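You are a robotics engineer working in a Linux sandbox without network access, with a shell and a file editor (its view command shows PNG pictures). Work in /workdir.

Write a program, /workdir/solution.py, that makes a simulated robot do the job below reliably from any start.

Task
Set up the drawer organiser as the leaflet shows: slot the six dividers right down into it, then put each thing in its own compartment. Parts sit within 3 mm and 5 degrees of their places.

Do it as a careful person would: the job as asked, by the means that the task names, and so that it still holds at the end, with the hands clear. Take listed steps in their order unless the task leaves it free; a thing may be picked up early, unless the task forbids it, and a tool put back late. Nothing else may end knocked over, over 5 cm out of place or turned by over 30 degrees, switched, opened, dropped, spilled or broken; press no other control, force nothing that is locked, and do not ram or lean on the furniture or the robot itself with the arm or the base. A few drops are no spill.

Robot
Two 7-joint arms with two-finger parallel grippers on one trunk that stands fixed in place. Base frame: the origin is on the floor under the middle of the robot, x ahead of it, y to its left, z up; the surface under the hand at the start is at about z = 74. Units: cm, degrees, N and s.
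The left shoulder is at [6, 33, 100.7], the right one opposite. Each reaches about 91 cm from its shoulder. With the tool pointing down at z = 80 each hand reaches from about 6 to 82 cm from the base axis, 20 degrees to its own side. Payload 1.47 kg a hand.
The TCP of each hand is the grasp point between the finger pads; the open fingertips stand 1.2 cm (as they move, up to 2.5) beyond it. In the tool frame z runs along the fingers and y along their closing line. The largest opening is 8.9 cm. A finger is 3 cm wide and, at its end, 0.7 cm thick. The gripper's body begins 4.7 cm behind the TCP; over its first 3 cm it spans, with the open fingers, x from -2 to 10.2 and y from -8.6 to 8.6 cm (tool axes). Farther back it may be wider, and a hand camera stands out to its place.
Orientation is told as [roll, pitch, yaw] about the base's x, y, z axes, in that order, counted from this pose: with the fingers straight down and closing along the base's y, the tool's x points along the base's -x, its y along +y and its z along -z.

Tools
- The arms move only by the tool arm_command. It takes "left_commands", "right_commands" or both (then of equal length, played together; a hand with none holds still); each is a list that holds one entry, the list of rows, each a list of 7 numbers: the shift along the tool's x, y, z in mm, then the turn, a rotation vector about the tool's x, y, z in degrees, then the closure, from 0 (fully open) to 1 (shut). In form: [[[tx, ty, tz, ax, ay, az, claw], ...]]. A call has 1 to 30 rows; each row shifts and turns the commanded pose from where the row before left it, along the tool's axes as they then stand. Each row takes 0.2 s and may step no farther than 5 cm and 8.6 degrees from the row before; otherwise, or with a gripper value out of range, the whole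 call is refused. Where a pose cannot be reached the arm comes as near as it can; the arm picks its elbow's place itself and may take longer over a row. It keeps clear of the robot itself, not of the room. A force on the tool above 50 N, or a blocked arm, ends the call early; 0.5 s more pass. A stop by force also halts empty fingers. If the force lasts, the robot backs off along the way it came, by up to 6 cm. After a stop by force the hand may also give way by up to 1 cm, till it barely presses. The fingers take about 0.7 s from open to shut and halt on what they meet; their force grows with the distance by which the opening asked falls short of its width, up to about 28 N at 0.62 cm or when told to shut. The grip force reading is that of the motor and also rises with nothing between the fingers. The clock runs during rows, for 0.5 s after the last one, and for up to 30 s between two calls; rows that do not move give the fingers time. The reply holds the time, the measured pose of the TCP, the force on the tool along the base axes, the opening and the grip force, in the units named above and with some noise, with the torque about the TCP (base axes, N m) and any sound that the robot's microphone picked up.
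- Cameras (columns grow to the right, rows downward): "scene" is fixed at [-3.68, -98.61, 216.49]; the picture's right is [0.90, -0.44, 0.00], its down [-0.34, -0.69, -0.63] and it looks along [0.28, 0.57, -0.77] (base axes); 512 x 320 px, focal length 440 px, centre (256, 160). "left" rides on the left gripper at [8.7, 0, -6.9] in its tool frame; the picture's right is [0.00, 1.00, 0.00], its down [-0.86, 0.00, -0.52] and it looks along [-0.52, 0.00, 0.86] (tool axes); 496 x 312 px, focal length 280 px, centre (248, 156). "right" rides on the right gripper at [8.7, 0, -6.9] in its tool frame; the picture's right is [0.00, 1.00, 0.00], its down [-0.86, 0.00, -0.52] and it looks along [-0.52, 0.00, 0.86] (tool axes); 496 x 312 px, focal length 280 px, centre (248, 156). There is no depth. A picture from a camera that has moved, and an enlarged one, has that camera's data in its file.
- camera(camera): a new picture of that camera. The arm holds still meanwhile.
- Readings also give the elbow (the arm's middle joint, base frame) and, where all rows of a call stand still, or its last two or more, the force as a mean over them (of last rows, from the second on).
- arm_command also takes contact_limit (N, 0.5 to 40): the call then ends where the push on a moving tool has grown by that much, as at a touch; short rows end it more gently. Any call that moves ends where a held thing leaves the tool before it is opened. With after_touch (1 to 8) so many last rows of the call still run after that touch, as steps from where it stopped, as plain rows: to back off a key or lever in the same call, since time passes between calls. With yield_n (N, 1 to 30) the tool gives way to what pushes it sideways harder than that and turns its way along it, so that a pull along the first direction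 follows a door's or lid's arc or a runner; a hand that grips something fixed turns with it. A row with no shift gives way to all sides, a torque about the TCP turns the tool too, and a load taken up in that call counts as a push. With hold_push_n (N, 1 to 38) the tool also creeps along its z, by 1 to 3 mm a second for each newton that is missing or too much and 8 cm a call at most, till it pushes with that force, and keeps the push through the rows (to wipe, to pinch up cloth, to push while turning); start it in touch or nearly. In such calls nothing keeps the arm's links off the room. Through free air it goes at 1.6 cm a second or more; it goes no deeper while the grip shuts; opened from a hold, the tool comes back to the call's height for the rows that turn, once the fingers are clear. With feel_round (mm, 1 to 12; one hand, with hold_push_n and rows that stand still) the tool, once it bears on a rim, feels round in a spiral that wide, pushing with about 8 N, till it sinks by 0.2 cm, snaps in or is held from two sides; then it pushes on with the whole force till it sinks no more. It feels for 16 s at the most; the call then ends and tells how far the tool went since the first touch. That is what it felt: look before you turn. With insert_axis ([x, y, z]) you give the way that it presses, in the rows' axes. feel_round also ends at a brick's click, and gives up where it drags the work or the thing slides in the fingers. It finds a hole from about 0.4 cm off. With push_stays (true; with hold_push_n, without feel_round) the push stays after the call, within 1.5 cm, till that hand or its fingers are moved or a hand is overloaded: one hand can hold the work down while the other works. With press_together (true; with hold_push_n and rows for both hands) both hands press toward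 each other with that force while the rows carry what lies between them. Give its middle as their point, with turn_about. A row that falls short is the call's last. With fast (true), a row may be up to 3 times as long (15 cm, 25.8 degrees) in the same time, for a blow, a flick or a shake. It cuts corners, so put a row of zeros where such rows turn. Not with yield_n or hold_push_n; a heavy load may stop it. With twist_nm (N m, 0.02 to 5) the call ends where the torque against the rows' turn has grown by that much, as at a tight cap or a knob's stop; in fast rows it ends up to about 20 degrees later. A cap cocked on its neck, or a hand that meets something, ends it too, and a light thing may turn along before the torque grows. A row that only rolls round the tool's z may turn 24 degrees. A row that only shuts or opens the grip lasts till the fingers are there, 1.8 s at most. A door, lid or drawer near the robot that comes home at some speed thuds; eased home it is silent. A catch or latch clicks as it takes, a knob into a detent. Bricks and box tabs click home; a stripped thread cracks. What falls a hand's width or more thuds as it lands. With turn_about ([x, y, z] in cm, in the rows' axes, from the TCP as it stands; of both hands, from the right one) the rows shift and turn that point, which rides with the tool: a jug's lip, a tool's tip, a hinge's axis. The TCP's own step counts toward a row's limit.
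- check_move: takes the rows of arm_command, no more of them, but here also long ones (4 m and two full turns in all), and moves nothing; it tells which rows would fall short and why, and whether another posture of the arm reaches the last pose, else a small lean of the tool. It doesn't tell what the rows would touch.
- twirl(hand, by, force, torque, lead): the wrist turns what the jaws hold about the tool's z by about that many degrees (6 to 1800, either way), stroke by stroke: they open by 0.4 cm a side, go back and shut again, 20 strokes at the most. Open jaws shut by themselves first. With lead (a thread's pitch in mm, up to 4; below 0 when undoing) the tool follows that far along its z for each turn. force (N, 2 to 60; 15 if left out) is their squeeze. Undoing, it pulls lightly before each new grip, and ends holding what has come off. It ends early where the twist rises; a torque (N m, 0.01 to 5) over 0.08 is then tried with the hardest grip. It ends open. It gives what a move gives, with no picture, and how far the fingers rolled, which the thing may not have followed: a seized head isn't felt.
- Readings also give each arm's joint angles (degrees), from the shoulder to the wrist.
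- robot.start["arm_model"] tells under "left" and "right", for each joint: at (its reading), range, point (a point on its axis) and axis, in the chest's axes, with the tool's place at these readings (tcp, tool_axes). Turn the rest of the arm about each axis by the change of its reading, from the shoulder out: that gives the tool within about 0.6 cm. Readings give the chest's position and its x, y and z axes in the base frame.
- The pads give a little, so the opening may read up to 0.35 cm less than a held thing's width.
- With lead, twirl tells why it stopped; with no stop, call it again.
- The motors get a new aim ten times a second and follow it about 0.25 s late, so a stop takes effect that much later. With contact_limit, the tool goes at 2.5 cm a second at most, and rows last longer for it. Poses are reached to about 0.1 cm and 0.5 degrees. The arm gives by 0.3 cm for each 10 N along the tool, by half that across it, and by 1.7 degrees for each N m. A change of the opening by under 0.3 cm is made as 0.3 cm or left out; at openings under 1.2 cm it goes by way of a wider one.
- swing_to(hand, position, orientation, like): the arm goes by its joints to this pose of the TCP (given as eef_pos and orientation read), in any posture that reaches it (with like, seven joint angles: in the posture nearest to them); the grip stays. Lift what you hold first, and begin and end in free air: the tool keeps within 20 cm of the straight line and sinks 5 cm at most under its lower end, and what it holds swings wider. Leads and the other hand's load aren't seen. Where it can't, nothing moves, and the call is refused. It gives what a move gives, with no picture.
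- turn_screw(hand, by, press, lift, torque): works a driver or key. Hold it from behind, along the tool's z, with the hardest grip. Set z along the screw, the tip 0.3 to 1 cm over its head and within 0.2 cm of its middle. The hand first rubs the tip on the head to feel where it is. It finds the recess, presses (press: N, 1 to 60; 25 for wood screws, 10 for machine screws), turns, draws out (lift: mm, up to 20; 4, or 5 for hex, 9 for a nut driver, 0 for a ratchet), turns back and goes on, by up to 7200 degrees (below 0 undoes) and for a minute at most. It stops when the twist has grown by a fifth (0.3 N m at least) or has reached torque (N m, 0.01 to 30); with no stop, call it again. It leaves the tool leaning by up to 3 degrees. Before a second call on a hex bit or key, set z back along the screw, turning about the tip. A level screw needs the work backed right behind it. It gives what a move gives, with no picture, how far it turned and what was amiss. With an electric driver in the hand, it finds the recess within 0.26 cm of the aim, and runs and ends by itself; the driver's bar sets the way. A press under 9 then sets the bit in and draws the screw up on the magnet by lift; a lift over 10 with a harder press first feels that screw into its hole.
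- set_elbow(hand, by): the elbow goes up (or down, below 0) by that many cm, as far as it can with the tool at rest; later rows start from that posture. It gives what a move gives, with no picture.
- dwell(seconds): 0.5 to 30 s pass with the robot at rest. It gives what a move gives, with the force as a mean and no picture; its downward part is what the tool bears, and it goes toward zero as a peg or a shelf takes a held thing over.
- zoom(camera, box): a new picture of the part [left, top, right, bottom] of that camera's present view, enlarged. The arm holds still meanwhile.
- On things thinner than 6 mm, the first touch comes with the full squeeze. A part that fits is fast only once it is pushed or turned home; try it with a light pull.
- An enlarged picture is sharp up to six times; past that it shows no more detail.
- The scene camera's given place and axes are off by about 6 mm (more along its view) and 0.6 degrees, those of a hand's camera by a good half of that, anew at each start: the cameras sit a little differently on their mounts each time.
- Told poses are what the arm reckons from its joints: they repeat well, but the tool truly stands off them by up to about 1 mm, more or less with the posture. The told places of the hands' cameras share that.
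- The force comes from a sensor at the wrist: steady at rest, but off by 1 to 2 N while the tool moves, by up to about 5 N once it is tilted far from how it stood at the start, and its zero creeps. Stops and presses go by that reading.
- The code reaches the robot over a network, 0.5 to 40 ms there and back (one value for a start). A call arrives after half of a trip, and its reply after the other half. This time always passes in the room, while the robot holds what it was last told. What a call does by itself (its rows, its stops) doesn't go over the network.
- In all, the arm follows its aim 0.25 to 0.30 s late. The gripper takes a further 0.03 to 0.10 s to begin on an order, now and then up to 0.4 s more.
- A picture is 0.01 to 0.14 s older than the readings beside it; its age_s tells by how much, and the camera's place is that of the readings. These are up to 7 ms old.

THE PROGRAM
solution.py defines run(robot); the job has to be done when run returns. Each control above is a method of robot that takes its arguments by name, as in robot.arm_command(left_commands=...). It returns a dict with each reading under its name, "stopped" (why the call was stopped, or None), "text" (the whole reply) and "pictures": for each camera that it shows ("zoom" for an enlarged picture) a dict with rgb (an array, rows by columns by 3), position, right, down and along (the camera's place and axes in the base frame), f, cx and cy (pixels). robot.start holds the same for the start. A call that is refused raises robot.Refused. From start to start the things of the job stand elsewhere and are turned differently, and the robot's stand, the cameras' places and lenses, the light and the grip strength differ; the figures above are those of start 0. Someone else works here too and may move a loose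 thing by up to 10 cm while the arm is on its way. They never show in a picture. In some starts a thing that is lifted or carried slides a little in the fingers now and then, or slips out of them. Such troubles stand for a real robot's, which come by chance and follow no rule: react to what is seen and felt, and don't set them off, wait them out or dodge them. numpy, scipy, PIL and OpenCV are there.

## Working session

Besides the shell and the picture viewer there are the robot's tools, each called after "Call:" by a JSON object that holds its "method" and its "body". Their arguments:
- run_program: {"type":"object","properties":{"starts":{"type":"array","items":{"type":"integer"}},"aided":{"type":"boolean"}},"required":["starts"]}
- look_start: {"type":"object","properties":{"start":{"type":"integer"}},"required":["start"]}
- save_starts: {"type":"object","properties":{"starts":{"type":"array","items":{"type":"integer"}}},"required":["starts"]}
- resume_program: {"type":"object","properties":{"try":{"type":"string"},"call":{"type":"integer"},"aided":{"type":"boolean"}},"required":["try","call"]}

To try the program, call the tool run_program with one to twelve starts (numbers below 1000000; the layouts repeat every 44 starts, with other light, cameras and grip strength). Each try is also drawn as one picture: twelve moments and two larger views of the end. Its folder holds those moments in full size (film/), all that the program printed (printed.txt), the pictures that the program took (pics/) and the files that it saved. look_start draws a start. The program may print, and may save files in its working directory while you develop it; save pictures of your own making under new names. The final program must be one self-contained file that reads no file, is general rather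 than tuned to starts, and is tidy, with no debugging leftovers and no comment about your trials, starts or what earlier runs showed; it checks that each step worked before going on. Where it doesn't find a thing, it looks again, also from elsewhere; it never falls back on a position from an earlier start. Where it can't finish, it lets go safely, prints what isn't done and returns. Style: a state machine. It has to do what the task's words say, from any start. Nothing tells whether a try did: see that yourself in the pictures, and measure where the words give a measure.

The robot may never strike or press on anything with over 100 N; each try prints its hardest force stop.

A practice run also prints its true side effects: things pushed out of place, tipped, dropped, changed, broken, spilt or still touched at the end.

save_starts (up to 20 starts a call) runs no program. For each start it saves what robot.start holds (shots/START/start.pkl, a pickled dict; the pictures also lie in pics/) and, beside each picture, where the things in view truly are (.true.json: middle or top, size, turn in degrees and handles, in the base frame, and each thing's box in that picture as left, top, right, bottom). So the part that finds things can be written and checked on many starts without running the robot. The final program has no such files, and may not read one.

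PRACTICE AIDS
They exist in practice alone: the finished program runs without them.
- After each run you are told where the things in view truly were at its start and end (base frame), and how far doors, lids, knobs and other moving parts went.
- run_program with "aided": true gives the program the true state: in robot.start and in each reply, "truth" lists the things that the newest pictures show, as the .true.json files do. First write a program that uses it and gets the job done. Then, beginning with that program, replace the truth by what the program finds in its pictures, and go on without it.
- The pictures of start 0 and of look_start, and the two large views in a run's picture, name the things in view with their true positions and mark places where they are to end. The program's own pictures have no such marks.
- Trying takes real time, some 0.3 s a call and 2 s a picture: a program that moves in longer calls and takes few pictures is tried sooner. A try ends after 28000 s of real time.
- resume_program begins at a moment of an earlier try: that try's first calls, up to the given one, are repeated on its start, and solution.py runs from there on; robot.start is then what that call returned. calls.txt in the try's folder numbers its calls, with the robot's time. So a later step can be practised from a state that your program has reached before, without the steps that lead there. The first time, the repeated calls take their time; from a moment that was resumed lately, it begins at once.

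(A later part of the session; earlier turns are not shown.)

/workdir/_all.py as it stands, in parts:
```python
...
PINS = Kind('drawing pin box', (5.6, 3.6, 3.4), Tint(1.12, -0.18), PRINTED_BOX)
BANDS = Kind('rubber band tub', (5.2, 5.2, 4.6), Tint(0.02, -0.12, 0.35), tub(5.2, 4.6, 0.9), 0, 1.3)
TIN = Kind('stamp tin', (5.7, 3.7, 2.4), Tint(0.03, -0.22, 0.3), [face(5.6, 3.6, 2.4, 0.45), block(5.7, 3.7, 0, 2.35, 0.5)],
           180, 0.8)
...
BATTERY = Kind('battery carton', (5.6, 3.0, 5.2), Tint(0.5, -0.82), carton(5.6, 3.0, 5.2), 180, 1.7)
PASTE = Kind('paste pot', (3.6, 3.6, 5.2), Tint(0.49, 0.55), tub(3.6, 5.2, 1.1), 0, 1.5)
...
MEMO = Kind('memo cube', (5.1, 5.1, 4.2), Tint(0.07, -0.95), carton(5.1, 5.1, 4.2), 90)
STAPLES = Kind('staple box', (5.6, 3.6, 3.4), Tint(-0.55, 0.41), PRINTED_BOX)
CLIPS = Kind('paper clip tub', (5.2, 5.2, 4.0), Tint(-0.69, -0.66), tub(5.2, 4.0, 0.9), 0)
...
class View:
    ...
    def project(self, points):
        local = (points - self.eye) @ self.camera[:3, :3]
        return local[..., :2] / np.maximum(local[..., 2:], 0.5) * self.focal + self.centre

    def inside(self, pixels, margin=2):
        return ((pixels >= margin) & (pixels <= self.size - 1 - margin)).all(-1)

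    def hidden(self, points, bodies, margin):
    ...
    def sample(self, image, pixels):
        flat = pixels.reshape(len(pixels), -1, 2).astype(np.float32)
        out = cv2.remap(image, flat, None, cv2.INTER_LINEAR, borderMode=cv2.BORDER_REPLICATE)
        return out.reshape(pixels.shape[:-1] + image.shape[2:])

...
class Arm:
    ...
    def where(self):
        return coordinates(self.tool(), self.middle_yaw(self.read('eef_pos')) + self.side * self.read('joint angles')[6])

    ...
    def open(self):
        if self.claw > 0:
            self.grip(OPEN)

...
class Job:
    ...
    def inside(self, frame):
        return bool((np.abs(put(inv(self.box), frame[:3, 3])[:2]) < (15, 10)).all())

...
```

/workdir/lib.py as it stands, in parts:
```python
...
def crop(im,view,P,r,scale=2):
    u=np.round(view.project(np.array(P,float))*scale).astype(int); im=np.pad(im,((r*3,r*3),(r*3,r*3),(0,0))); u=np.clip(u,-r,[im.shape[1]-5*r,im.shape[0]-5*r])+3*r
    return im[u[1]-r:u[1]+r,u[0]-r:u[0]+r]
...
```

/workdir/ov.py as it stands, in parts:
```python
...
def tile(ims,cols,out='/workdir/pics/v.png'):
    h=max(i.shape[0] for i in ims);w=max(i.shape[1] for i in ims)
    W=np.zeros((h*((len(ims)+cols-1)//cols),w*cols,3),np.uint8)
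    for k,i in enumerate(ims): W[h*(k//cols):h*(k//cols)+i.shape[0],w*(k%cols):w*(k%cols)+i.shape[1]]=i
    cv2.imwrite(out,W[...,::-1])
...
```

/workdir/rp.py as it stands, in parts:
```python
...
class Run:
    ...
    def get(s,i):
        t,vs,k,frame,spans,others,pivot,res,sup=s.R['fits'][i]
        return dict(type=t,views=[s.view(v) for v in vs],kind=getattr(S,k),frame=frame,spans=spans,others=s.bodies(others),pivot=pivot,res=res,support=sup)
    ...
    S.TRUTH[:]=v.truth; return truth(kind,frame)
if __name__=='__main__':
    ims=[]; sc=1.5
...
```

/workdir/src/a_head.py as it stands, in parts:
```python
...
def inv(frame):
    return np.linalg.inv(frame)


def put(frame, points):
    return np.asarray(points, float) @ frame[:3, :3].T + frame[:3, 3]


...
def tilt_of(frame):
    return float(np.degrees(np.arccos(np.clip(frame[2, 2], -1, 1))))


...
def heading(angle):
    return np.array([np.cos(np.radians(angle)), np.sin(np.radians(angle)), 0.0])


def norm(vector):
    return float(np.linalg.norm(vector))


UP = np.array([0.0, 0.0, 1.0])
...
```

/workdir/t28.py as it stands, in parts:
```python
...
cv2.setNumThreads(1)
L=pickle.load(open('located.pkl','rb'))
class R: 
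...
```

Call:
{"method": "run_program", "body": {"starts": [2,11,16,0], "aided": true}}

```text
start 2: the program ran to its end; ended at 1261 s after 680 calls; force stops 0; side effects: none; picture: runs/019_start2/film.png
truly, at the start (base frame, cm): drawer organiser middle [52.0, 4.4, 75.8], turned -90.0 degrees; long divider middle [59.5, 38.5, 76.0], turned 0.0 degrees; long divider middle [59.5, 35.3, 76.0], turned 0.0 degrees; cross divider middle [59.5, 32.1, 76.0], turned 0.0 degrees; cross divider middle [59.5, 28.9, 76.0], turned 0.0 degrees; cross divider middle [59.5, 25.7, 76.0], turned 0.0 degrees; short divider middle [59.5, 22.5, 76.0], turned 0.0 degrees; memo cube middle [58.7, -31.0, 76.5], turned -81.0 degrees; staple box middle [73.0, -11.7, 76.1], turned -87.0 degrees; paper clip tub middle [49.3, -40.2, 76.4], turned -90.0 degrees; hole punch middle [67.8, -21.2, 76.6], turned 0.0 degrees; address stamp middle [59.0, -40.2, 77.3], turned -70.0 degrees; correction fluid bottle middle [73.0, -4.7, 77.7], turned -90.0 degrees; battery carton middle [49.0, -31.0, 77.0], turned -102.0 degrees; paste pot middle [73.0, 9.3, 77.0], turned -90.0 degrees; block rubber middle [66.1, -41.1, 75.4], turned -56.0 degrees
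truly, at the end (base frame, cm): drawer organiser middle [52.0, 4.4, 75.8], turned -90.0 degrees; long divider middle [49.5, 4.3, 75.9], turned -90.0 degrees; long divider middle [54.7, 4.4, 75.9], turned -90.0 degrees; cross divider middle [52.1, 1.2, 75.9], turned 0.0 degrees; cross divider middle [52.0, 7.6, 75.9], turned 0.0 degrees; cross divider middle [52.0, 12.4, 75.9], turned 0.0 degrees; short divider middle [55.1, -3.6, 75.9], turned 0.0 degrees; staple box middle [46.0, 10.0, 76.2], turned -89.0 degrees; correction fluid bottle middle [52.1, 10.0, 77.8], turned -90.0 degrees; paste pot middle [52.1, -1.3, 77.1], turned -159.0 degrees; washi tape roll middle [58.0, 15.6, 76.0], turned -60.0 degrees; drawing pin box middle [58.1, 10.0, 76.2], turned -90.0 degrees; rubber band tub middle [57.9, 4.5, 76.8], turned -59.0 degrees; stamp tin middle [58.1, -1.2, 75.7], turned -90.0 degrees; twine spool middle [58.2, -6.8, 76.8], turned -89.0 degrees; large odds tray middle [59.0, -31.0, 74.6], turned -90.0 degrees
Place: the left hand was stopped: forced drop in row 12
Place: the left hand was stopped: forced drop in row 12
All parts are in their places.

start 11: the program ran to its end; ended at 1363 s after 713 calls; force stops 0; side effects: none; picture: runs/019_start11/film.png
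truly, at the start (base frame, cm): drawer organiser middle [48.3, -4.3, 75.8], turned 89.0 degrees; long divider middle [53.2, 34.4, 76.0], turned 2.0 degrees; long divider middle [53.3, 31.2, 76.0], turned 2.0 degrees; cross divider middle [53.4, 28.0, 76.0], turned 2.0 degrees; cross divider middle [53.5, 24.8, 76.0], turned 2.0 degrees; cross divider middle [53.6, 21.6, 76.0], turned 2.0 degrees; short divider middle [53.7, 18.4, 76.0], turned 2.0 degrees; memo cube middle [53.7, -36.0, 76.5], turned -81.0 degrees; staple box middle [68.0, -16.7, 76.1], turned -87.0 degrees; paper clip tub middle [44.3, -45.2, 76.4], turned -90.0 degrees; hole punch middle [62.8, -26.2, 76.6], turned 0.0 degrees; address stamp middle [54.0, -45.2, 77.3], turned -70.0 degrees; correction fluid bottle middle [68.0, -9.7, 77.7], turned -90.0 degrees; battery carton middle [44.0, -36.0, 77.0], turned -102.0 degrees; paste pot middle [68.0, 4.3, 77.0], turned -90.0 degrees; block rubber middle [64.0, -46.7, 75.4], turned 108.0 degrees
truly, at the end (base frame, cm): drawer organiser middle [48.3, -4.5, 75.8], turned 89.0 degrees; long divider middle [45.7, -4.4, 75.9], turned -91.0 degrees; long divider middle [50.9, -4.5, 75.9], turned -91.0 degrees; cross divider middle [48.2, -7.7, 75.9], turned -1.0 degrees; cross divider middle [48.5, 3.5, 75.9], turned -2.0 degrees; cross divider middle [48.4, -1.3, 75.9], turned -1.0 degrees; short divider middle [51.2, -12.6, 75.9], turned -2.0 degrees; memo cube middle [42.5, 6.8, 76.6], turned -92.0 degrees; staple box middle [42.5, 1.2, 76.2], turned -91.0 degrees; paper clip tub middle [42.2, -4.3, 76.5], turned -76.0 degrees; hole punch middle [42.1, -13.2, 76.7], turned 89.0 degrees; address stamp middle [48.5, 6.7, 77.4], turned -92.0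 degrees; correction fluid bottle middle [48.5, 1.1, 77.8], turned -92.0 degrees; battery carton middle [48.4, -4.6, 77.1], turned -91.0 degrees; paste pot middle [48.1, -10.1, 77.1], turned -50.0 degrees; block rubber middle [48.1, -15.8, 75.5], turned 88.0 degrees
Place: the right hand was stopped: forced drop in row 12
Place: the right hand was stopped: forced drop in row 11
Place: the left hand was stopped: forced drop in row 13
Place: the right hand was stopped: forced drop in row 10
All parts are in their places.

start 16: the program ran to its end; ended at 1309 s after 693 calls; force stops 0; side effects: none; picture: runs/019_start16/film.png
truly, at the start (base frame, cm): drawer organiser middle [44.6, 7.8, 75.8], turned -91.0 degrees; long divider middle [49.2, 44.4, 76.0], turned 1.0 degrees; long divider middle [49.3, 41.2, 76.0], turned 1.0 degrees; cross divider middle [49.4, 38.0, 76.0], turned 1.0 degrees; cross divider middle [49.5, 34.8, 76.0], turned 1.0 degrees; cross divider middle [49.5, 31.6, 76.0], turned 1.0 degrees; short divider middle [49.6, 28.4, 76.0], turned 1.0 degrees; memo cube middle [50.8, -24.8, 76.5], turned 57.0 degrees; staple box middle [63.0, -6.7, 76.1], turned -87.0 degrees; paper clip tub middle [40.8, -37.7, 76.4], turned -128.0 degrees; hole punch middle [57.8, -16.2, 76.6], turned 0.0 degrees; address stamp middle [48.8, -32.9, 77.3], turned 14.0 degrees; correction fluid bottle middle [63.0, 0.3, 77.7], turned -90.0 degrees; battery carton middle [39.0, -26.0, 77.0], turned -102.0 degrees; paste pot middle [61.0, 15.6, 77.0], turned -164.0 degrees; block rubber middle [56.9, -34.9, 75.4], turned 54.0 degrees
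truly, at the end (base frame, cm): drawer organiser middle [44.6, 7.7, 75.8], turned -90.0 degrees; long divider middle [42.0, 7.7, 75.9], turned -90.0 degrees; long divider middle [47.2, 7.7, 75.9], turned -90.0 degrees; cross divider middle [44.7, 15.7, 75.9], turned 0.0 degrees; cross divider middle [44.6, 10.9, 75.9], turned -1.0 degrees; cross divider middle [44.6, 4.5, 75.9], turned 0.0 degrees; short divider middle [47.6, -0.4, 75.9], turned 0.0 degrees; memo cube middle [38.7, 18.9, 76.6], turned 90.0 degrees; staple box middle [38.8, 13.3, 76.2], turned -90.0 degrees; paper clip tub middle [38.7, 7.8, 76.5], turned 65.0 degrees; hole punch middle [38.5, -1.1, 76.7], turned 89.0 degrees; address stamp middle [44.7, 18.9, 77.4], turned 89.0 degrees; correction fluid bottle middle [44.6, 13.3, 77.8], turned -90.0 degrees; battery carton middle [44.7, 7.7, 77.1], turned -90.0 degrees; paste pot middle [44.7, 2.0, 77.1], turned -165.0 degrees; block rubber middle [44.6, -3.5, 75.5], turned 89.0 degrees
Place: the left hand was stopped: forced drop in row 11
Pick: the paper clip tub is not where it was
Place: the right hand was stopped: forced drop in row 10
solution.py:1778: UserWarning: Gimbal lock detected. Setting third angle to zero since it is not possible to uniquely determine all angles.
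  note('plan',p.arm.name,'BAY'*(p.goal is not None and p.goal is not part.goal),p.cost,'w',p.hold.width,p.opening,'hold',p.hold.tool@FINGERS_DOWN,'pick',p.pick,*(['offer',p.offer] if p.offer is not None else []),*(['place',p.place] if p.place is not None else [])); p=p.then
All parts are in their places.

start 0: the program ran to its end; ended at 1948 s after 933 calls; force stops 0; side effects: none; picture: runs/019_start0/film.png
truly, at the start (base frame, cm): drawer organiser middle [45.9, 5.0, 75.8], turned -90.0 degrees; long divider middle [49.5, 43.5, 76.0], turned 0.0 degrees; long divider middle [49.5, 40.3, 76.0], turned 0.0 degrees; cross divider middle [49.5, 37.1, 76.0], turned 0.0 degrees; cross divider middle [49.5, 33.9, 76.0], turned 0.0 degrees; cross divider middle [49.5, 30.7, 76.0], turned 0.0 degrees; short divider middle [49.5, 27.5, 76.0], turned 0.0 degrees; memo cube middle [45.2, -27.1, 76.5], turned 46.0 degrees; staple box middle [63.0, -6.7, 76.1], turned -87.0 degrees; paper clip tub middle [36.0, -37.2, 76.4], turned -12.0 degrees; hole punch middle [55.8, -17.7, 76.6], turned 2.0 degrees; address stamp middle [47.7, -37.0, 77.3], turned -68.0 degrees; correction fluid bottle middle [62.4, -1.1, 77.7], turned -57.0 degrees; battery carton middle [37.3, -28.2, 77.0], turned -100.0 degrees; paste pot middle [65.5, 13.6, 77.0], turned -74.0 degrees; block rubber middle [57.4, -36.3, 75.4], turned -113.0 degrees
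truly, at the end (base frame, cm): drawer organiser middle [46.0, 4.8, 75.8], turned -90.0 degrees; long divider middle [43.4, 4.8, 75.9], turned -90.0 degrees; long divider middle [48.6, 4.8, 75.9], turned -90.0 degrees; cross divider middle [46.0, 1.6, 75.9], turned 0.0 degrees; cross divider middle [46.0, 12.8, 75.9], turned 0.0 degrees; cross divider middle [46.0, 8.0, 75.9], turned 0.0 degrees; short divider middle [49.0, -3.2, 75.9], turned 0.0 degrees; memo cube middle [40.0, 16.0, 76.6], turned 90.0 degrees; staple box middle [40.0, 10.4, 76.2], turned -90.0 degrees; paper clip tub middle [40.0, 4.7, 76.5], turned 2.0 degrees; hole punch middle [39.9, -4.0, 76.7], turned 90.0 degrees; address stamp middle [46.0, 16.0, 77.4], turned -91.0 degrees; correction fluid bottle middle [46.0, 10.4, 77.8], turned -58.0 degrees; battery carton middle [46.0, 4.8, 77.1], turned -90.0 degrees; paste pot middle [45.8, -0.8, 77.1], turned -73.0 degrees; washi tape roll middle [52.0, 16.0, 76.0], turned -92.0 degrees
Place: the right hand was stopped: stopped in row 20 (right hand): the held thing left the tool; the commanded pose is now the measured one
Place: the right hand was stopped: stopped in row 6 (right hand): the held thing left the tool; the commanded pose is now the measured one
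Decide: there is no way to grip the washi tape roll
Place: the right hand was stopped: forced drop in row 12
Place: the right hand was stopped: forced drop in row 12
Place: the right hand was stopped: forced drop in row 11
Place: the left hand was stopped: forced drop in row 12
Place: the right hand was stopped: stopped in row 7 (right hand): the force on the tool changed by as much as was asked; the commanded pose now lies on the row's line, as far along as the tool got
Place: the right hand was stopped: stopped in row 8 (right hand): the force on the tool changed by as much as was asked; the commanded pose now lies on the row's line, as far along as the tool got
Place: the right hand was stopped: stopped in row 7 (right hand): the force on the tool changed by as much as was asked; the commanded pose now lies on the row's line, as far along as the tool got
Decide: there is no way to grip the washi tape roll
Decide: there is no way to grip the washi tape roll
All parts are in their places.
```

```bash
cd /workdir; python score.py 019; for s in 2 11 16 0; do echo "=== $s"; grep -E "DROPPED|TROUBLE|fallen|located|offered|HAND_OVER|STOPPED|plan.*offer" runs/019_start$s/log.txt | cut -c1-260; done
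```

```text
019_start0 wall 2355 mean 0.4 max 2.0 nudges 1 blocked 1 troubles 12 ['paste pot 2.0mm 0deg z-0.0 t0']
019_start2 wall 1083 mean 0.8 max 2.2 nudges 2 blocked 0 troubles 2 ['block rubber 2.2mm 1deg z0.0 t0']
019_start11 wall 1180 mean 0.6 max 1.4 nudges 2 blocked 0 troubles 4 ['paste pot 0.8mm 0deg z-0.0 t180']
019_start16 wall 1161 mean 0.7 max 1.7 nudges 0 blocked 0 troubles 3 ['paste pot 1.7mm 0deg z-0.0 t0']
=== 2
c338 f122 DROPPED drawing pin box row 14
c338 f122 left STOPPED forced drop in row 12 [58.08 10.07 86.76 180.10 0.00 0.30] F [0.10 0.20 0.10] M [-0.04 0.03 -0.01] w 2.60
c338 f122 TROUBLE the left hand was stopped: forced drop in row 12
c351 f133    located [[2.71 0.77 0 [61.41 11.65 79.28]] [2.27 0.86 177 [61.38 11.66 79.27]] [1.75 0.64 89 [61.40 11.64 79.20]]]
c351 f134 fallen drawing pin box fit(<61.40 11.63 77.58|0.0 -0.0 1.28> s0.85 n1476) tilt 0.00 
c457 f168 DROPPED paste pot row 12
c457 f168 left STOPPED forced drop in row 12 [56.02 0.99 88.13 150.10 6.00 -0.10] F [0.20 0.00 -0.20] M [-0.01 0.05 -0.03] w 2.60
c457 f168 TROUBLE the left hand was stopped: forced drop in row 12
c470 f179    located [[1.70 0.81 73 [65.13 2.78 76.15]] [0.91 0.46 90 [65.62 3.09 76.86]] [0.63 0.34 105 [69.00 2.79 77.27]]]
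c470 f179 fallen paste pot fit(<62.64 2.76 75.40|37.6 68.8 40.04> s0.81 n389) tilt 73.32 TRUE-[-0.03 0.02 0.05] yaw 0 tilt 74
c470 f179 plan right  0.76 w 3.60 5.20 hold <0.72 -0.19 6.00|0.0 -18.0 165.00> pick [45.00 -1.90 90.79 -270.00 -41.50 0.00] offer [45.00 1.90 88.31 90.00 41.50 0.00] place [52.48 -1.96 80.50 -239.80 -18.00 0.00]
c480 f181 == HAND_OVER paste pot 893.90 wall 795
c485 f182 offered <-1.30 -0.00 2.54|-151.2 -60.9 -32.20> -> <-1.47 -0.01 2.30|-148.3 -63.0 -34.52> 0.71 123 TRUE-[-0.04 -0.17 0.05] yaw 0 tilt 24
c487 f183 offered <-1.47 -0.01 2.30|-148.3 -63.0 -34.52> -> <-1.50 -0.01 2.24|-148.4 -62.9 -34.48> 0.64 145 TRUE-[-0.04 -0.24 0.02] yaw 0 tilt 24
=== 11
c233 f95 DROPPED stamp tin row 14
c233 f95 right STOPPED forced drop in row 12 [54.17 -10.24 86.18 -181.50 0.00 0.00] F [-0.10 -0.40 -0.30] M [0.04 -0.01 -0.01] w 2.72
c233 f95 TROUBLE the right hand was stopped: forced drop in row 12
c252 f108    located [[1.42 0.57 157 [61.22 -13.92 75.72]] [1.38 0.46 28 [61.46 -13.78 75.61]] [1.27 0.44 7 [60.83 -13.80 76.11]]]
c252 f108 fallen stamp tin fit(<60.77 -13.95 76.83|-158.0 1.5 -90.58> s0.57 n298) tilt 158.00 
c252 f108 plan left  3.85 w 5.70 7.30 hold <-0.00 -0.87 3.55|0.0 24.0 -90.00> pick [45.00 2.81 93.11 270.00 -63.00 0.00] offer [45.00 -2.81 93.42 -90.00 63.00 0.00] place [54.24 -9.43 78.05 88.57 24.00 0.00]
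c260 f110 == HAND_OVER stamp tin 504.10 wall 485
c265 f111 offered <-0.23 0.00 2.48|30.0 0.0 90.00> -> <-0.11 0.02 2.37|30.1 0.6 89.02> 0.86 185 
c267 f112 offered <-0.11 0.02 2.37|30.1 0.6 89.02> -> <-0.06 0.03 2.35|27.8 0.8 89.12> 0.82 228 
c362 f139 DROPPED twine spool row 12
c362 f139 right STOPPED forced drop in row 11 [44.90 -26.12 87.65 -165.00 -0.40 0.00] F [0.30 -0.40 -0.30] M [0.03 0.04 -0.02] w 4.00
c362 f139 TROUBLE the right hand was stopped: forced drop in row 11
c383 f152    located [[3.43 0.71 0 [43.28 -24.49 76.70]] [2.59 0.66 179 [43.27 -24.49 76.67]] [1.04 0.33 18 [42.72 -24.34 77.47]]]
c383 f153 fallen twine spool fit(<43.28 -24.49 74.40|-0.0 0.0 -135.17> s0.73 n811) tilt 0.00 
c461 f179 DROPPED paste pot row 13
c461 f179 left STOPPED forced drop in row 13 [50.19 -8.77 88.21 148.80 -0.20 -0.10] F [0.10 0.30 -0.80] M [-0.04 0.01 0.00] w 2.59
c461 f179 TROUBLE the left hand was stopped: forced drop in row 13
c477 f190    located [[1.80 0.56 3 [60.95 -3.06 76.33]] [1.29 0.64 177 [60.91 -3.03 76.55]] [0.76 0.33 21 [60.14 -2.49 77.15]]]
c477 f191 fallen paste pot fit(<61.02 -3.06 73.70|-0.0 0.0 -73.39> s0.53 n504) tilt 0.00 TRUE-[-0.12 0.06 0.30] yaw 0 tilt 180
c515 f204 right STOPPED stopped in row 4 (right hand): the force on the tool changed by as much as was asked; the commanded pose now lies on the row's line, as far along as the tool got [48.38 -4.63 81.87 -91.50 0.30 0.10] F [0.50 -0.30 -2.70] M [0.02 0.05 -0.
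c534 f209 DROPPED address stamp row 10
c534 f209 right STOPPED forced drop in row 10 [52.46 -30.38 88.73 -135.90 0.00 0.00] F [0.50 -0.60 -0.90] M [0.05 0.06 -0.02] w 1.63
c534 f209 TROUBLE the right hand was stopped: forced drop in row 10
c555 f222    located [[3.67 0.87 0 [53.38 -36.73 81.56]] [2.32 0.73 179 [53.38 -36.73 78.01]] [1.10 0.48 152 [52.80 -36.98 78.69]]]
c555 f223 fallen address stamp fit(<53.38 -36.73 78.66|0.0 0.0 110.33> s0.87 n826) tilt 0.00 TRUE-[0.02 0.03 -0.06] yaw -0 tilt 0
=== 16
c250 f95 DROPPED stamp tin row 11
c250 f95 left STOPPED forced drop in row 11 [50.41 2.14 86.08 179.20 0.20 -0.30] F [-0.50 0.00 -1.10] M [-0.02 -0.10 0.01] w 2.72
c250 f95 TROUBLE the left hand was stopped: forced drop in row 11
c263 f104    located [[2.06 0.70 57 [56.21 3.57 77.38]] [1.86 0.69 123 [56.17 3.57 77.36]] [0.74 0.37 93 [57.05 3.57 77.63]]]
c263 f104 fallen stamp tin fit(<55.20 3.57 76.72|-0.4 -57.0 -179.74> s0.70 n392) tilt 57.05 
c263 f104 plan right  1.26 w 5.70 7.30 hold <0.00 1.47 -2.04|-180.0 30.0 -90.00> pick [44.78 -2.89 91.68 -172.52 10.82 -55.03] offer [45.22 2.89 91.48 221.47 -44.19 38.26]
c263 f104 plan left  3.75 w 5.70 7.30 hold <0.00 0.87 3.55|-0.0 24.0 90.00> pick [45.00 2.81 93.11 270.00 -63.00 0.00] offer [45.00 -2.81 93.42 -90.00 63.00 0.00] place [50.57 1.17 78.05 269.54 24.00 0.00]
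c273 f106 == HAND_OVER stamp tin 497.50 wall 485
c278 f107 offered <-1.28 0.00 3.74|180.0 64.9 180.00> -> <-1.02 -0.29 3.61|178.3 64.6 178.95> 0.84 72 
c280 f108 offered <-1.02 -0.29 3.61|178.3 64.6 178.95> -> <-0.98 -0.41 3.58|179.3 64.2 178.92> 0.88 85 
c287 f108 == HAND_OVER stamp tin 528.40 wall 514
c292 f109 offered <-0.18 0.00 2.53|-30.1 0.0 -90.00> -> <0.03 -0.02 2.24|-33.8 0.1 -90.14> 0.80 172 
c294 f110 offered <0.03 -0.02 2.24|-33.8 0.1 -90.14> -> <-0.02 -0.02 2.28|-35.4 -0.3 -90.32> 0.68 214 
c553 f198 TROUBLE the paper clip tub is not where it was
c585 f204 DROPPED paper clip tub row 10
c585 f204 right STOPPED forced drop in row 10 [45.28 -17.94 87.05 -139.80 -0.10 -0.10] F [0.40 -0.50 0.10] M [0.08 0.08 -0.02] w 4.24
c585 f204 TROUBLE the right hand was stopped: forced drop in row 10
c604 f216    located [[1.98 0.65 85 [44.44 -25.58 76.99]] [1.27 0.54 94 [44.38 -25.59 77.00]] [0.65 0.35 134 [44.63 -25.34 77.01]]]
c604 f217 fallen paper clip tub fit(<46.43 -25.52 76.85|-15.6 85.8 166.17> s0.65 n477) tilt 86.00 TRUE-[0.06 -0.02 -0.09] yaw 0 tilt 86
c604 f217 plan left  0.58 w 5.20 6.80 hold <0.00 0.00 5.02|0.0 0.0 90.00> pick [45.00 1.89 91.15 180.00 0.00 45.00] offer [45.00 -1.89 89.81 -270.00 -45.00 0.00] place [38.62 7.72 79.52 119.59 0.00 0.00]
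c612 f219 == HAND_OVER paper clip tub 1156.40 wall 1039
c617 f220 offered <1.42 0.00 1.70|180.0 -89.9 180.00> -> <1.36 0.02 1.56|0.4 -88.4 -0.05> 0.78 172 TRUE-[0.02 0.09 -0.16] yaw 0 tilt 45
c619 f221 offered <1.36 0.02 1.56|0.4 -88.4 -0.05> -> <1.42 0.11 1.57|-1.7 -87.9 2.86> 0.50 208 TRUE-[0.09 0.12 -0.11] yaw 0 tilt 45
=== 0
c278 f111 right STOPPED stopped in row 20 (right hand): the held thing left the tool; the commanded pose is now the measured one [53.15 5.82 86.12 -142.10 -0.10 -0.10] F [0.40 0.80 0.10] M [-0.11 0.07 0.00] w 4.28
c278 f111 TROUBLE the right hand was stopped: stopped in row 20 (right hand): the held thing left the tool; the commanded pose is now the measured one
c293 f124    located [[1.76 0.85 36 [51.72 4.36 77.30]] [1.73 0.91 143 [51.72 4.36 77.31]] [0.87 0.54 174 [51.69 4.07 77.33]]]
c293 f124 fallen washi tape roll fit(<51.72 3.47 76.10|34.6 -12.0 -163.52> s0.85 n582) tilt 36.34 
c324 f134 right STOPPED stopped in row 6 (right hand): the held thing left the tool; the commanded pose is now the measured one [39.59 -3.97 86.13 -179.60 0.10 0.10] F [0.00 0.60 -0.20] M [-0.08 0.02 -0.01] w 4.19
c324 f134 TROUBLE the right hand was stopped: stopped in row 6 (right hand): the held thing left the tool; the commanded pose is now the measured one
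c343 f147    located [[1.47 0.83 178 [39.67 -4.66 76.13]] [1.36 0.66 1 [39.67 -4.66 76.12]] [0.68 0.43 136 [39.57 -4.34 76.91]]]
c343 f148 fallen washi tape roll fit(<39.68 -4.66 77.63|180.0 -0.0 -44.65> s0.80 n250) tilt 180.00 
c343 f148 TROUBLE there is no way to grip the washi tape roll
c383 f159 DROPPED twine spool row 14
c383 f159 right STOPPED forced drop in row 12 [51.90 -6.39 87.70 -149.90 0.20 0.00] F [-0.40 0.40 0.30] M [-0.05 -0.05 0.00] w 4.03
c383 f159 TROUBLE the right hand was stopped: forced drop in row 12
c402 f172    located [[2.05 0.60 4 [48.56 -8.18 79.88]] [1.66 0.59 175 [48.56 -8.17 79.84]] [0.65 0.30 18 [49.05 -8.08 80.50]]]
c402 f173 fallen twine spool fit(<48.55 -8.37 77.59|4.3 -2.1 -155.80> s0.60 n851) tilt 4.83 
c432 f183 DROPPED rubber band tub row 12
c432 f183 right STOPPED forced drop in row 12 [50.80 0.08 87.58 -125.70 0.00 0.00] F [-0.10 0.90 0.20] M [-0.12 -0.01 0.00] w 4.15
c432 f183 TROUBLE the right hand was stopped: forced drop in row 12
c451 f196    located [[1.83 0.69 39 [46.02 -6.08 78.29]] [1.10 0.51 140 [45.97 -6.13 78.36]] [0.51 0.31 9 [45.03 -6.08 78.29]]]
c451 f196 fallen rubber band tub fit(<47.50 -6.12 76.53|22.1 34.1 -145.29> s0.69 n561) tilt 39.95 
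c490 f206 DROPPED block rubber row 11
c490 f206 right STOPPED forced drop in row 11 [51.24 -20.22 85.44 -100.60 0.10 -0.30] F [-0.30 0.70 0.30] M [-0.09 -0.04 -0.01] w 2.60
c490 f206 TROUBLE the right hand was stopped: forced drop in row 11
c511 f215    located [[5.19 0.94 0 [53.82 -26.56 75.53]] [4.61 0.94 179 [53.82 -26.56 75.53]] [1.96 0.48 40 [54.00 -26.61 75.89]]]
c511 f216 fallen block rubber fit(<53.82 -26.56 74.53|-0.0 -0.0 77.16> s0.95 n279) tilt 0.00 TRUE-[-0.02 -0.04 -0.13] yaw -0 tilt 0
c547 f226 DROPPED paste pot row 12
c547 f226 left STOPPED forced drop in row 12 [49.93 2.11 88.24 150.00 -0.10 0.10] F [0.40 -0.80 0.20] M [0.09 0.07 0.00] w 2.60
c547 f226 TROUBLE the left hand was stopped: forced drop in row 12
c560 f236    located [[2.52 0.73 1 [55.51 7.10 80.27]] [1.22 0.60 175 [55.50 7.10 80.38]] [0.73 0.34 22 [55.13 6.56 80.75]]]
c560 f237 fallen paste pot fit(<55.58 7.10 77.65|-0.0 0.0 -91.76> s0.76 n550) tilt 0.00 TRUE-[0.02 0.00 -0.05] yaw 0 tilt 0
c735 f297 right STOPPED stopped in row 7 (right hand): the force on the tool changed by as much as was asked; the commanded pose now lies on the row's line, as far along as the tool got [39.90 -4.02 82.86 -90.30 -0.10 0.10] F [-0.60 1.40 0.10] M [-0.19 -0.15 -
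c735 f297 TROUBLE the right hand was stopped: stopped in row 7 (right hand): the force on the tool changed by as much as was asked; the commanded pose now lies on the row's line, as far along as the tool got
c739 f297 right STOPPED stopped in row 19 (right hand): the force on the tool changed by as much as was asked; the commanded pose now lies on the row's line, as far along as the tool got [55.74 -17.78 79.74 -177.30 -0.20 0.00] F [-0.50 1.20 -0.10] M [-0.14 -0.
c760 f310    located [[2.16 0.62 0 [55.73 -17.82 76.56]] [1.37 0.46 179 [55.68 -17.80 76.36]] [1.02 0.39 178 [55.53 -17.75 77.71]]]
c760 f311 fallen hole punch fit(<55.73 -17.82 74.36|-0.0 -0.0 -177.47> s0.63 n948) tilt 0.00 TRUE-[-0.03 0.02 0.04] yaw 0 tilt 0
c772 f315 right STOPPED stopped in row 8 (right hand): the force on the tool changed by as much as was asked; the commanded pose now lies on the row's line, as far along as the tool got [39.94 -4.02 82.90 -90.20 -0.10 0.00] F [-1.00 0.60 -2.00] M [-0.09 -0.15 
c772 f315 TROUBLE the right hand was stopped: stopped in row 8 (right hand): the force on the tool changed by as much as was asked; the commanded pose now lies on the row's line, as far along as the tool got
c774 f315 right STOPPED stopped in row 18 (right hand): the force on the tool changed by as much as was asked; the commanded pose now lies on the row's line, as far along as the tool got [55.65 -17.90 79.78 -177.10 0.00 -0.10] F [-1.10 0.40 -0.70] M [-0.13 -0.
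c795 f328    located [[2.09 0.61 0 [55.71 -17.93 76.58]] [1.51 0.51 179 [55.69 -17.90 76.37]] [1.15 0.43 178 [55.49 -17.88 77.75]]]
c795 f329 fallen hole punch fit(<55.72 -17.93 74.38|0.0 -0.0 -177.29> s0.67 n948) tilt 0.00 TRUE-[-0.02 0.03 0.02] yaw 0 tilt 0
c808 f333 right STOPPED stopped in row 7 (right hand): the force on the tool changed by as much as was asked; the commanded pose now lies on the row's line, as far along as the tool got [39.87 -4.06 82.88 -89.90 -0.40 0.00] F [-0.90 1.00 -2.20] M [-0.13 -0.13 
c808 f333 TROUBLE the right hand was stopped: stopped in row 7 (right hand): the force on the tool changed by as much as was asked; the commanded pose now lies on the row's line, as far along as the tool got
c811 f333 right STOPPED stopped in row 18 (right hand): the force on the tool changed by as much as was asked; the commanded pose now lies on the row's line, as far along as the tool got [55.70 -17.96 79.84 -176.90 0.40 0.00] F [-1.00 1.20 -2.00] M [-0.16 -0.1
c832 f346    located [[1.43 0.79 179 [39.69 -4.66 76.11]] [1.41 0.67 1 [39.69 -4.66 76.11]] [0.68 0.42 137 [39.59 -4.31 76.95]]]
c832 f347 fallen washi tape roll fit(<39.69 -4.66 77.61|180.0 0.0 60.36> s0.79 n251) tilt 180.00 
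c832 f347 TROUBLE there is no way to grip the washi tape roll
c850 f360    located [[1.44 0.81 179 [39.68 -4.66 76.12]] [1.41 0.67 1 [39.67 -4.66 76.11]] [0.69 0.41 137 [39.34 -4.66 76.95]]]
c850 f361 fallen washi tape roll fit(<39.68 -4.66 77.61|-180.0 0.0 179.01> s0.80 n251) tilt 180.00 
c850 f361 TROUBLE there is no way to grip the washi tape roll
c868 f374    located [[1.40 0.67 1 [39.69 -4.65 76.11]] [1.39 0.79 179 [39.70 -4.65 76.12]] [0.63 0.37 139 [39.32 -4.60 77.02]]]
c868 f375 fallen washi tape roll fit(<39.69 -4.65 74.60|-0.0 -0.0 32.58> s0.76 n652) tilt 0.00 
c904 f395    located [[2.13 0.63 0 [55.73 -17.98 76.57]] [1.20 0.42 177 [55.92 -18.11 76.69]] [0.78 0.27 1 [57.28 -17.90 76.58]]]
c904 f396 fallen hole punch fit(<55.73 -17.98 74.37|-0.0 -0.0 -177.02> s0.66 n950) tilt 0.00 TRUE-[-0.03 -0.02 0.03] yaw 0 tilt 0
```

```bash
cd /workdir; cat > t30.py <<'E'
from rp import *
L=pickle.load(open('located.pkl','rb'))
items=[('019_start11',191),('019_start11',108),('019_start16',104),('019_start0',148)]+[L[j][:2] for j in (24,30,53,55,22,28,69,33,62,74)]
fr=[None]*4+[L[j][2] for j in (24,30,53,55,22,28,69,33,62,74)]
ims=[]
for (n,i),f in zip(items,fr):
    g=Run(n).get(i); f=g['res'] if f is None else f; k=g['kind']
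    for v in g['views'][::2]:
        im=cv2.resize((v.rgb**.8*255).astype(np.uint8),None,fx=2,fy=2,interpolation=cv2.INTER_CUBIC)
        a,b=(np.round(v.project(put(f,[(0,0,k.size[2]),(0,0,k.size[2]+1.2)]))*2).astype(int).tolist()); cv2.line(im,a,b,(255,0,0),1)
        im=crop(im,v,put(f,k.middle),85,2).copy(); cv2.putText(im,'%s %s'%(k.name[:9],i),(2,12),0,.45,(255,255,0)); ims.append(im)
tile(ims,9)
E
python t30.py
```

```text
(no output)
```

View /workdir/pics/v.png

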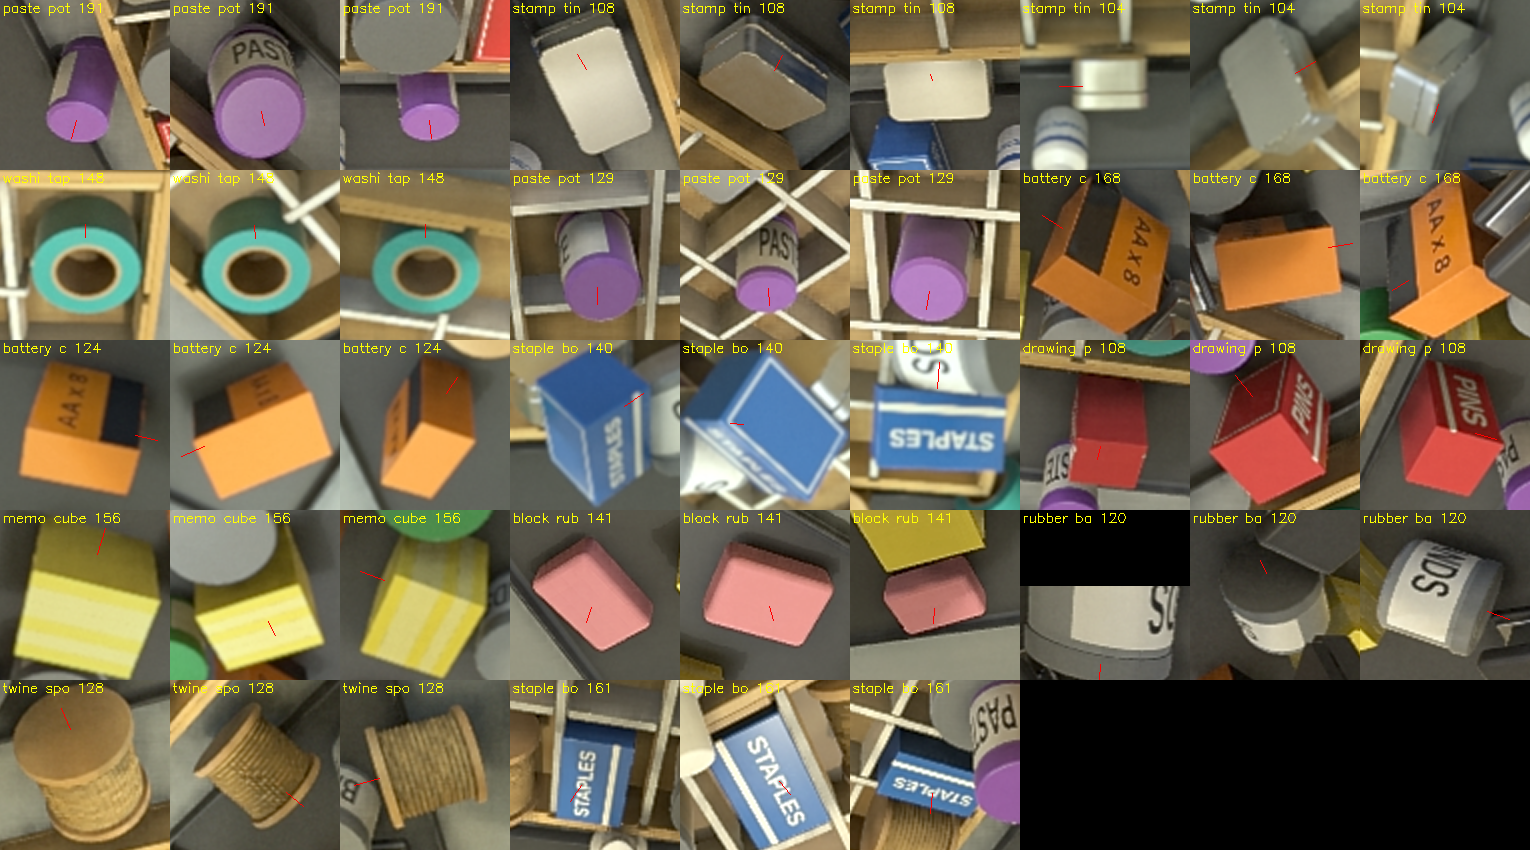

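```bash
cd /workdir; cat > t31.py <<'E'
from rp import *
L=pickle.load(open('located.pkl','rb'))
def profile(views,kind,frame,others,zs):
    l,w,h=kind.size; ways=np.array([heading(a) for a in np.arange(4,360,8)])
    if kind.period: spots=np.column_stack([.4*l*ways[:,0],np.sign(ways[:,1])*w/2,ways[:,2]]); ways=np.sign(ways)*(0,1,0)
    else: spots=ways*(w/2-.05)
    out=[]
    for v in views:
        sight=put(inv(frame),v.eye)-kind.middle; facing=ways@sight>.35*norm(sight)
        P=put(frame,spots[facing][:,None]+zs[:,None]*UP)
        if not len(P): continue
        px=v.project(P); ok=(~v.hidden(P.reshape(-1,3),[*others,*v.covers],.1)).reshape(P.shape[:2])&v.inside(px)
        val=v.sample(v.lab,px)[...,0]; out.append(np.where(ok,val,np.nan))
    return np.vstack(out) if out else np.zeros((0,len(zs)))
if __name__=='__main__':
  import warnings; warnings.simplefilter('ignore')
  rows={}
  for j,(n,i,f,s,bad) in enumerate(L):
    if j<21: continue
    g=Run(n).get(i); k=g['kind']
    if k in (PINS,STAPLES,BATTERY,PASTE,CLIPS,BANDS,TIN,MEMO):
        zs=np.linspace(0,k.size[2],22)[1:-1]; p=profile(g['views'],k,f,g['others'],zs)
        p=p-np.nanmean(p,axis=1,keepdims=True)
        rows.setdefault(k.name,[np.round(zs,1)]).append('%2d t%3d %s n%3d '%(j,tilt_of(f),'BAD' if bad else '   ',len(p))+' '.join('%4.0f'%x for x in np.nanmean(p,0)))
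  for k,r in rows.items(): print(k,'\n                 ',' '.join('%4.1f'%z for z in r[0])); print('\n'.join(r[1:]))
E
python t31.py
```

```text
stamp tin 
                   0.1  0.2  0.3  0.5  0.6  0.7  0.8  0.9  1.0  1.1  1.3  1.4  1.5  1.6  1.7  1.8  1.9  2.1  2.2  2.3
21 t  6     n 45  -10   -3    2    4    4    3    3    2    1   -0   -2   -3   -3   -2   -0   -0   -1   -3    0    9
31 t 14     n 45  -10   -4    4    3    1    0    0   -0   -0   -0   -1   -2   -2    4   12    3   -1   -2   -3   -2
46 t 87     n 92   -3    0    1    1    0    0   -0   -0   -0   -1   -1   -1   -1   -3   -2    1    2    2    2    3
67 t  0     n 90    2   -1   -5   -6   -6   -1    7   14   12    6    1   -2   -3   -3   -2   -2   -2   -2   -3   -2
77 t  0     n 68  -14   -6   -3   -2   -2   -2   -1    2    3    1    1    1    2    2    2    2    2    2    2    3
drawing pin box 
                   0.2  0.3  0.5  0.6  0.8  1.0  1.1  1.3  1.5  1.6  1.8  1.9  2.1  2.3  2.4  2.6  2.8  2.9  3.1  3.2
22 t 90     n 90   -5   -6   -7    2   19   13   -6   -7   -6    2    3    3    6    3    3    7   -3   -8   -7   -7
32 t123     n 45   -6   -6   -6   -3    6    5    5    7    5    4    3   -4   -6   -6    6   15    4   -8   -8   -8
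39 t  1     n 45   -7   -8   -4    2    6    3   -3   -6   -4   -1    1    3    4    4    5    4    1   -2   -1    5
48 t114     n 90  -11  -10   -8   -4    3    4    3    5    4    4    2   -3   -4   -2    8   14    7   -2   -4   -5
59 t 88     n 68   -7   -7   -9    7   24    3   -8   -7   -6    4    2    3    6    2    5    5   -6   -6   -6   -6
paste pot 
                   0.2  0.5  0.7  1.0  1.2  1.5  1.7  2.0  2.2  2.5  2.7  3.0  3.2  3.5  3.7  4.0  4.2  4.5  4.7  5.0
24 t  3 BAD n 70  -10  -17  -16  -15  -14  -14   -6   -4   -5   -8   -7   -4   -2    0    4    7    9    9   14   15
34 t 33     n 63  -10   -5   -3   -2   -2   -1   -1    0    1    1    2    3    3    4    4    4    2   -1    0    1
52 t 86     n 85  -22  -11   10   13   12    8   10   10    7    7    9    8    3    9    9    3  -19  -23  -22  -23
60 t 23     n 60  -18   -9   -5   -0    0    0    1    1    2    2    3    4    4    6    8    9   -1   -4   -2   -2
63 t 86     n 84   -4   -3   -1   -1   -0    0    0    1    1    2    2    2    3    3    3    2   -2   -4   -3   -3
70 t  0     n 76  -10  -11   -3    4    7    4    4    5    4    3    6    6    1    8    9    9   -9  -13  -12  -11
79 t 43     n 64  -10   -5   -2    0    1    2    2    2    3    3    3    3    4    4    4    4   -2   -6   -5   -5
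staple box 
                   0.2  0.3  0.5  0.6  0.8  1.0  1.1  1.3  1.5  1.6  1.8  1.9  2.1  2.3  2.4  2.6  2.8  2.9  3.1  3.2
26 t  9     n 46    5    5    4    7   14   13    5    2   -1   -4   -0    3    2    1    2   -9  -12  -12  -13  -12
37 t 18     n 67   -5   -6   -7   -3   11   14    1   -6   -6   -5   -1    7    7    7    8    1   -4   -4   -4   -4
55 t130 BAD n 66   -6  -10  -10  -10  -10    7   17   15   15   15   -6  -12  -12  -13    8   33   22  -11  -17  -16
65 t  3     n 67   -7   -9   -8    1   12    7   -4   -7   -6   -5    1    6    7    7    9    1   -3   -3   -3   -2
74 t 15 BAD n 44  nan  nan  nan  nan  nan  -22  -21  -18  -17  -14  -15  -15  -15  -16   -9   12   16   15   20   57
paper clip tub 
                   0.2  0.4  0.6  0.8  1.0  1.1  1.3  1.5  1.7  1.9  2.1  2.3  2.5  2.7  2.9  3.0  3.2  3.4  3.6  3.8
27 t  1     n 71  -11  -10   -8   -3    1    3    3    3    3    3    3    4    5    5    3   -2   -4   -3   -0    7
42 t 86     n 85  -22  -11    4   16   18   13    7    1    3    4   11   20   20   10  -15  -18  -15  -15  -14  -17
56 t  0     n 68  -14  -15  -15   -9    3    5    6    4    3    2    3    5   11   12   13   -4   -5   -3   -2   -1
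61 t  0     n 67  -14  -14  -12   -6    1    4    4    3    2    1    2    5    9   10    9   -0   -4   -3   -1    3
75 t 84     n 85  -10   -3    1    3    3    3    3    3    3    3    3    4    4    3   -2   -7   -4   -3   -3   -3
memo cube 
                   0.2  0.4  0.6  0.8  1.0  1.2  1.4  1.6  1.8  2.0  2.2  2.4  2.6  2.8  3.0  3.2  3.4  3.6  3.8  4.0
28 t 90     n115   -1   -1   -1    1    1    1   -1   -1   -1   -1    1    1    1    1    1    1    0   -1   -1   -3
45 t  0     n 68  -10   -9   -8   -6   -4   -3   -2   -2   -1   -0    2    3    3    5    4    5    6    6    6    4
57 t  0     n 68   -6   -6   -5   -4   -5   -4   -3   -5   -4   -3    1    1    2    4    4    5    7    7    7    5
66 t 90     n110   -2   -2   -3   -0    0    0   -0    1    1    1   -1   -0   -1   -0    2    2    1   -0    0    1
battery carton 
                   0.2  0.5  0.7  1.0  1.2  1.5  1.7  2.0  2.2  2.5  2.7  3.0  3.2  3.5  3.7  4.0  4.2  4.5  4.7  5.0
30 t 97 BAD n 46   11   11   12   12    9    6    5    5   13   13   13   14    4  -18  -17  -17  -18  -19  -19  -20
35 t  0     n 68  -16  -17  -16  -16  -16  -16  -15   -4    9    9   10   10    5    4    7    9   13   13   13   13
44 t  0     n 68  -10  -12  -13  -15  -19  -21  -16   -3    7    8    9    9    5    3    6    9   13   13   14   15
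53 t 91     n 22   15   15   14   14   12    8    6    5   10   11   11   10    5  -18  -20  -20  -20  -20  -20  -20
64 t  0     n 67  -19  -19  -19  -19  -18  -18  -17   -2   10   10   11   11    6    5    8   11   15   15   15   16
71 t  0     n 67  -14  -14  -14  -13  -13  -13  -13   -4    8    8    8    9    3    3    5    7   12   12   11   11
rubber band tub 
                   0.2  0.4  0.7  0.9  1.1  1.3  1.5  1.8  2.0  2.2  2.4  2.6  2.8  3.1  3.3  3.5  3.7  3.9  4.2  4.4
33 t 83     n 80  -19  -12    6   11   11    4    4    6    5    6    8    5    7   11   12   -0  -13  -17  -16  -17
50 t 75     n 83  -19  -11    5   15   16    7    5    5    4    4    5    4    9   16   15   -3  -18  -20  -19  -20
```

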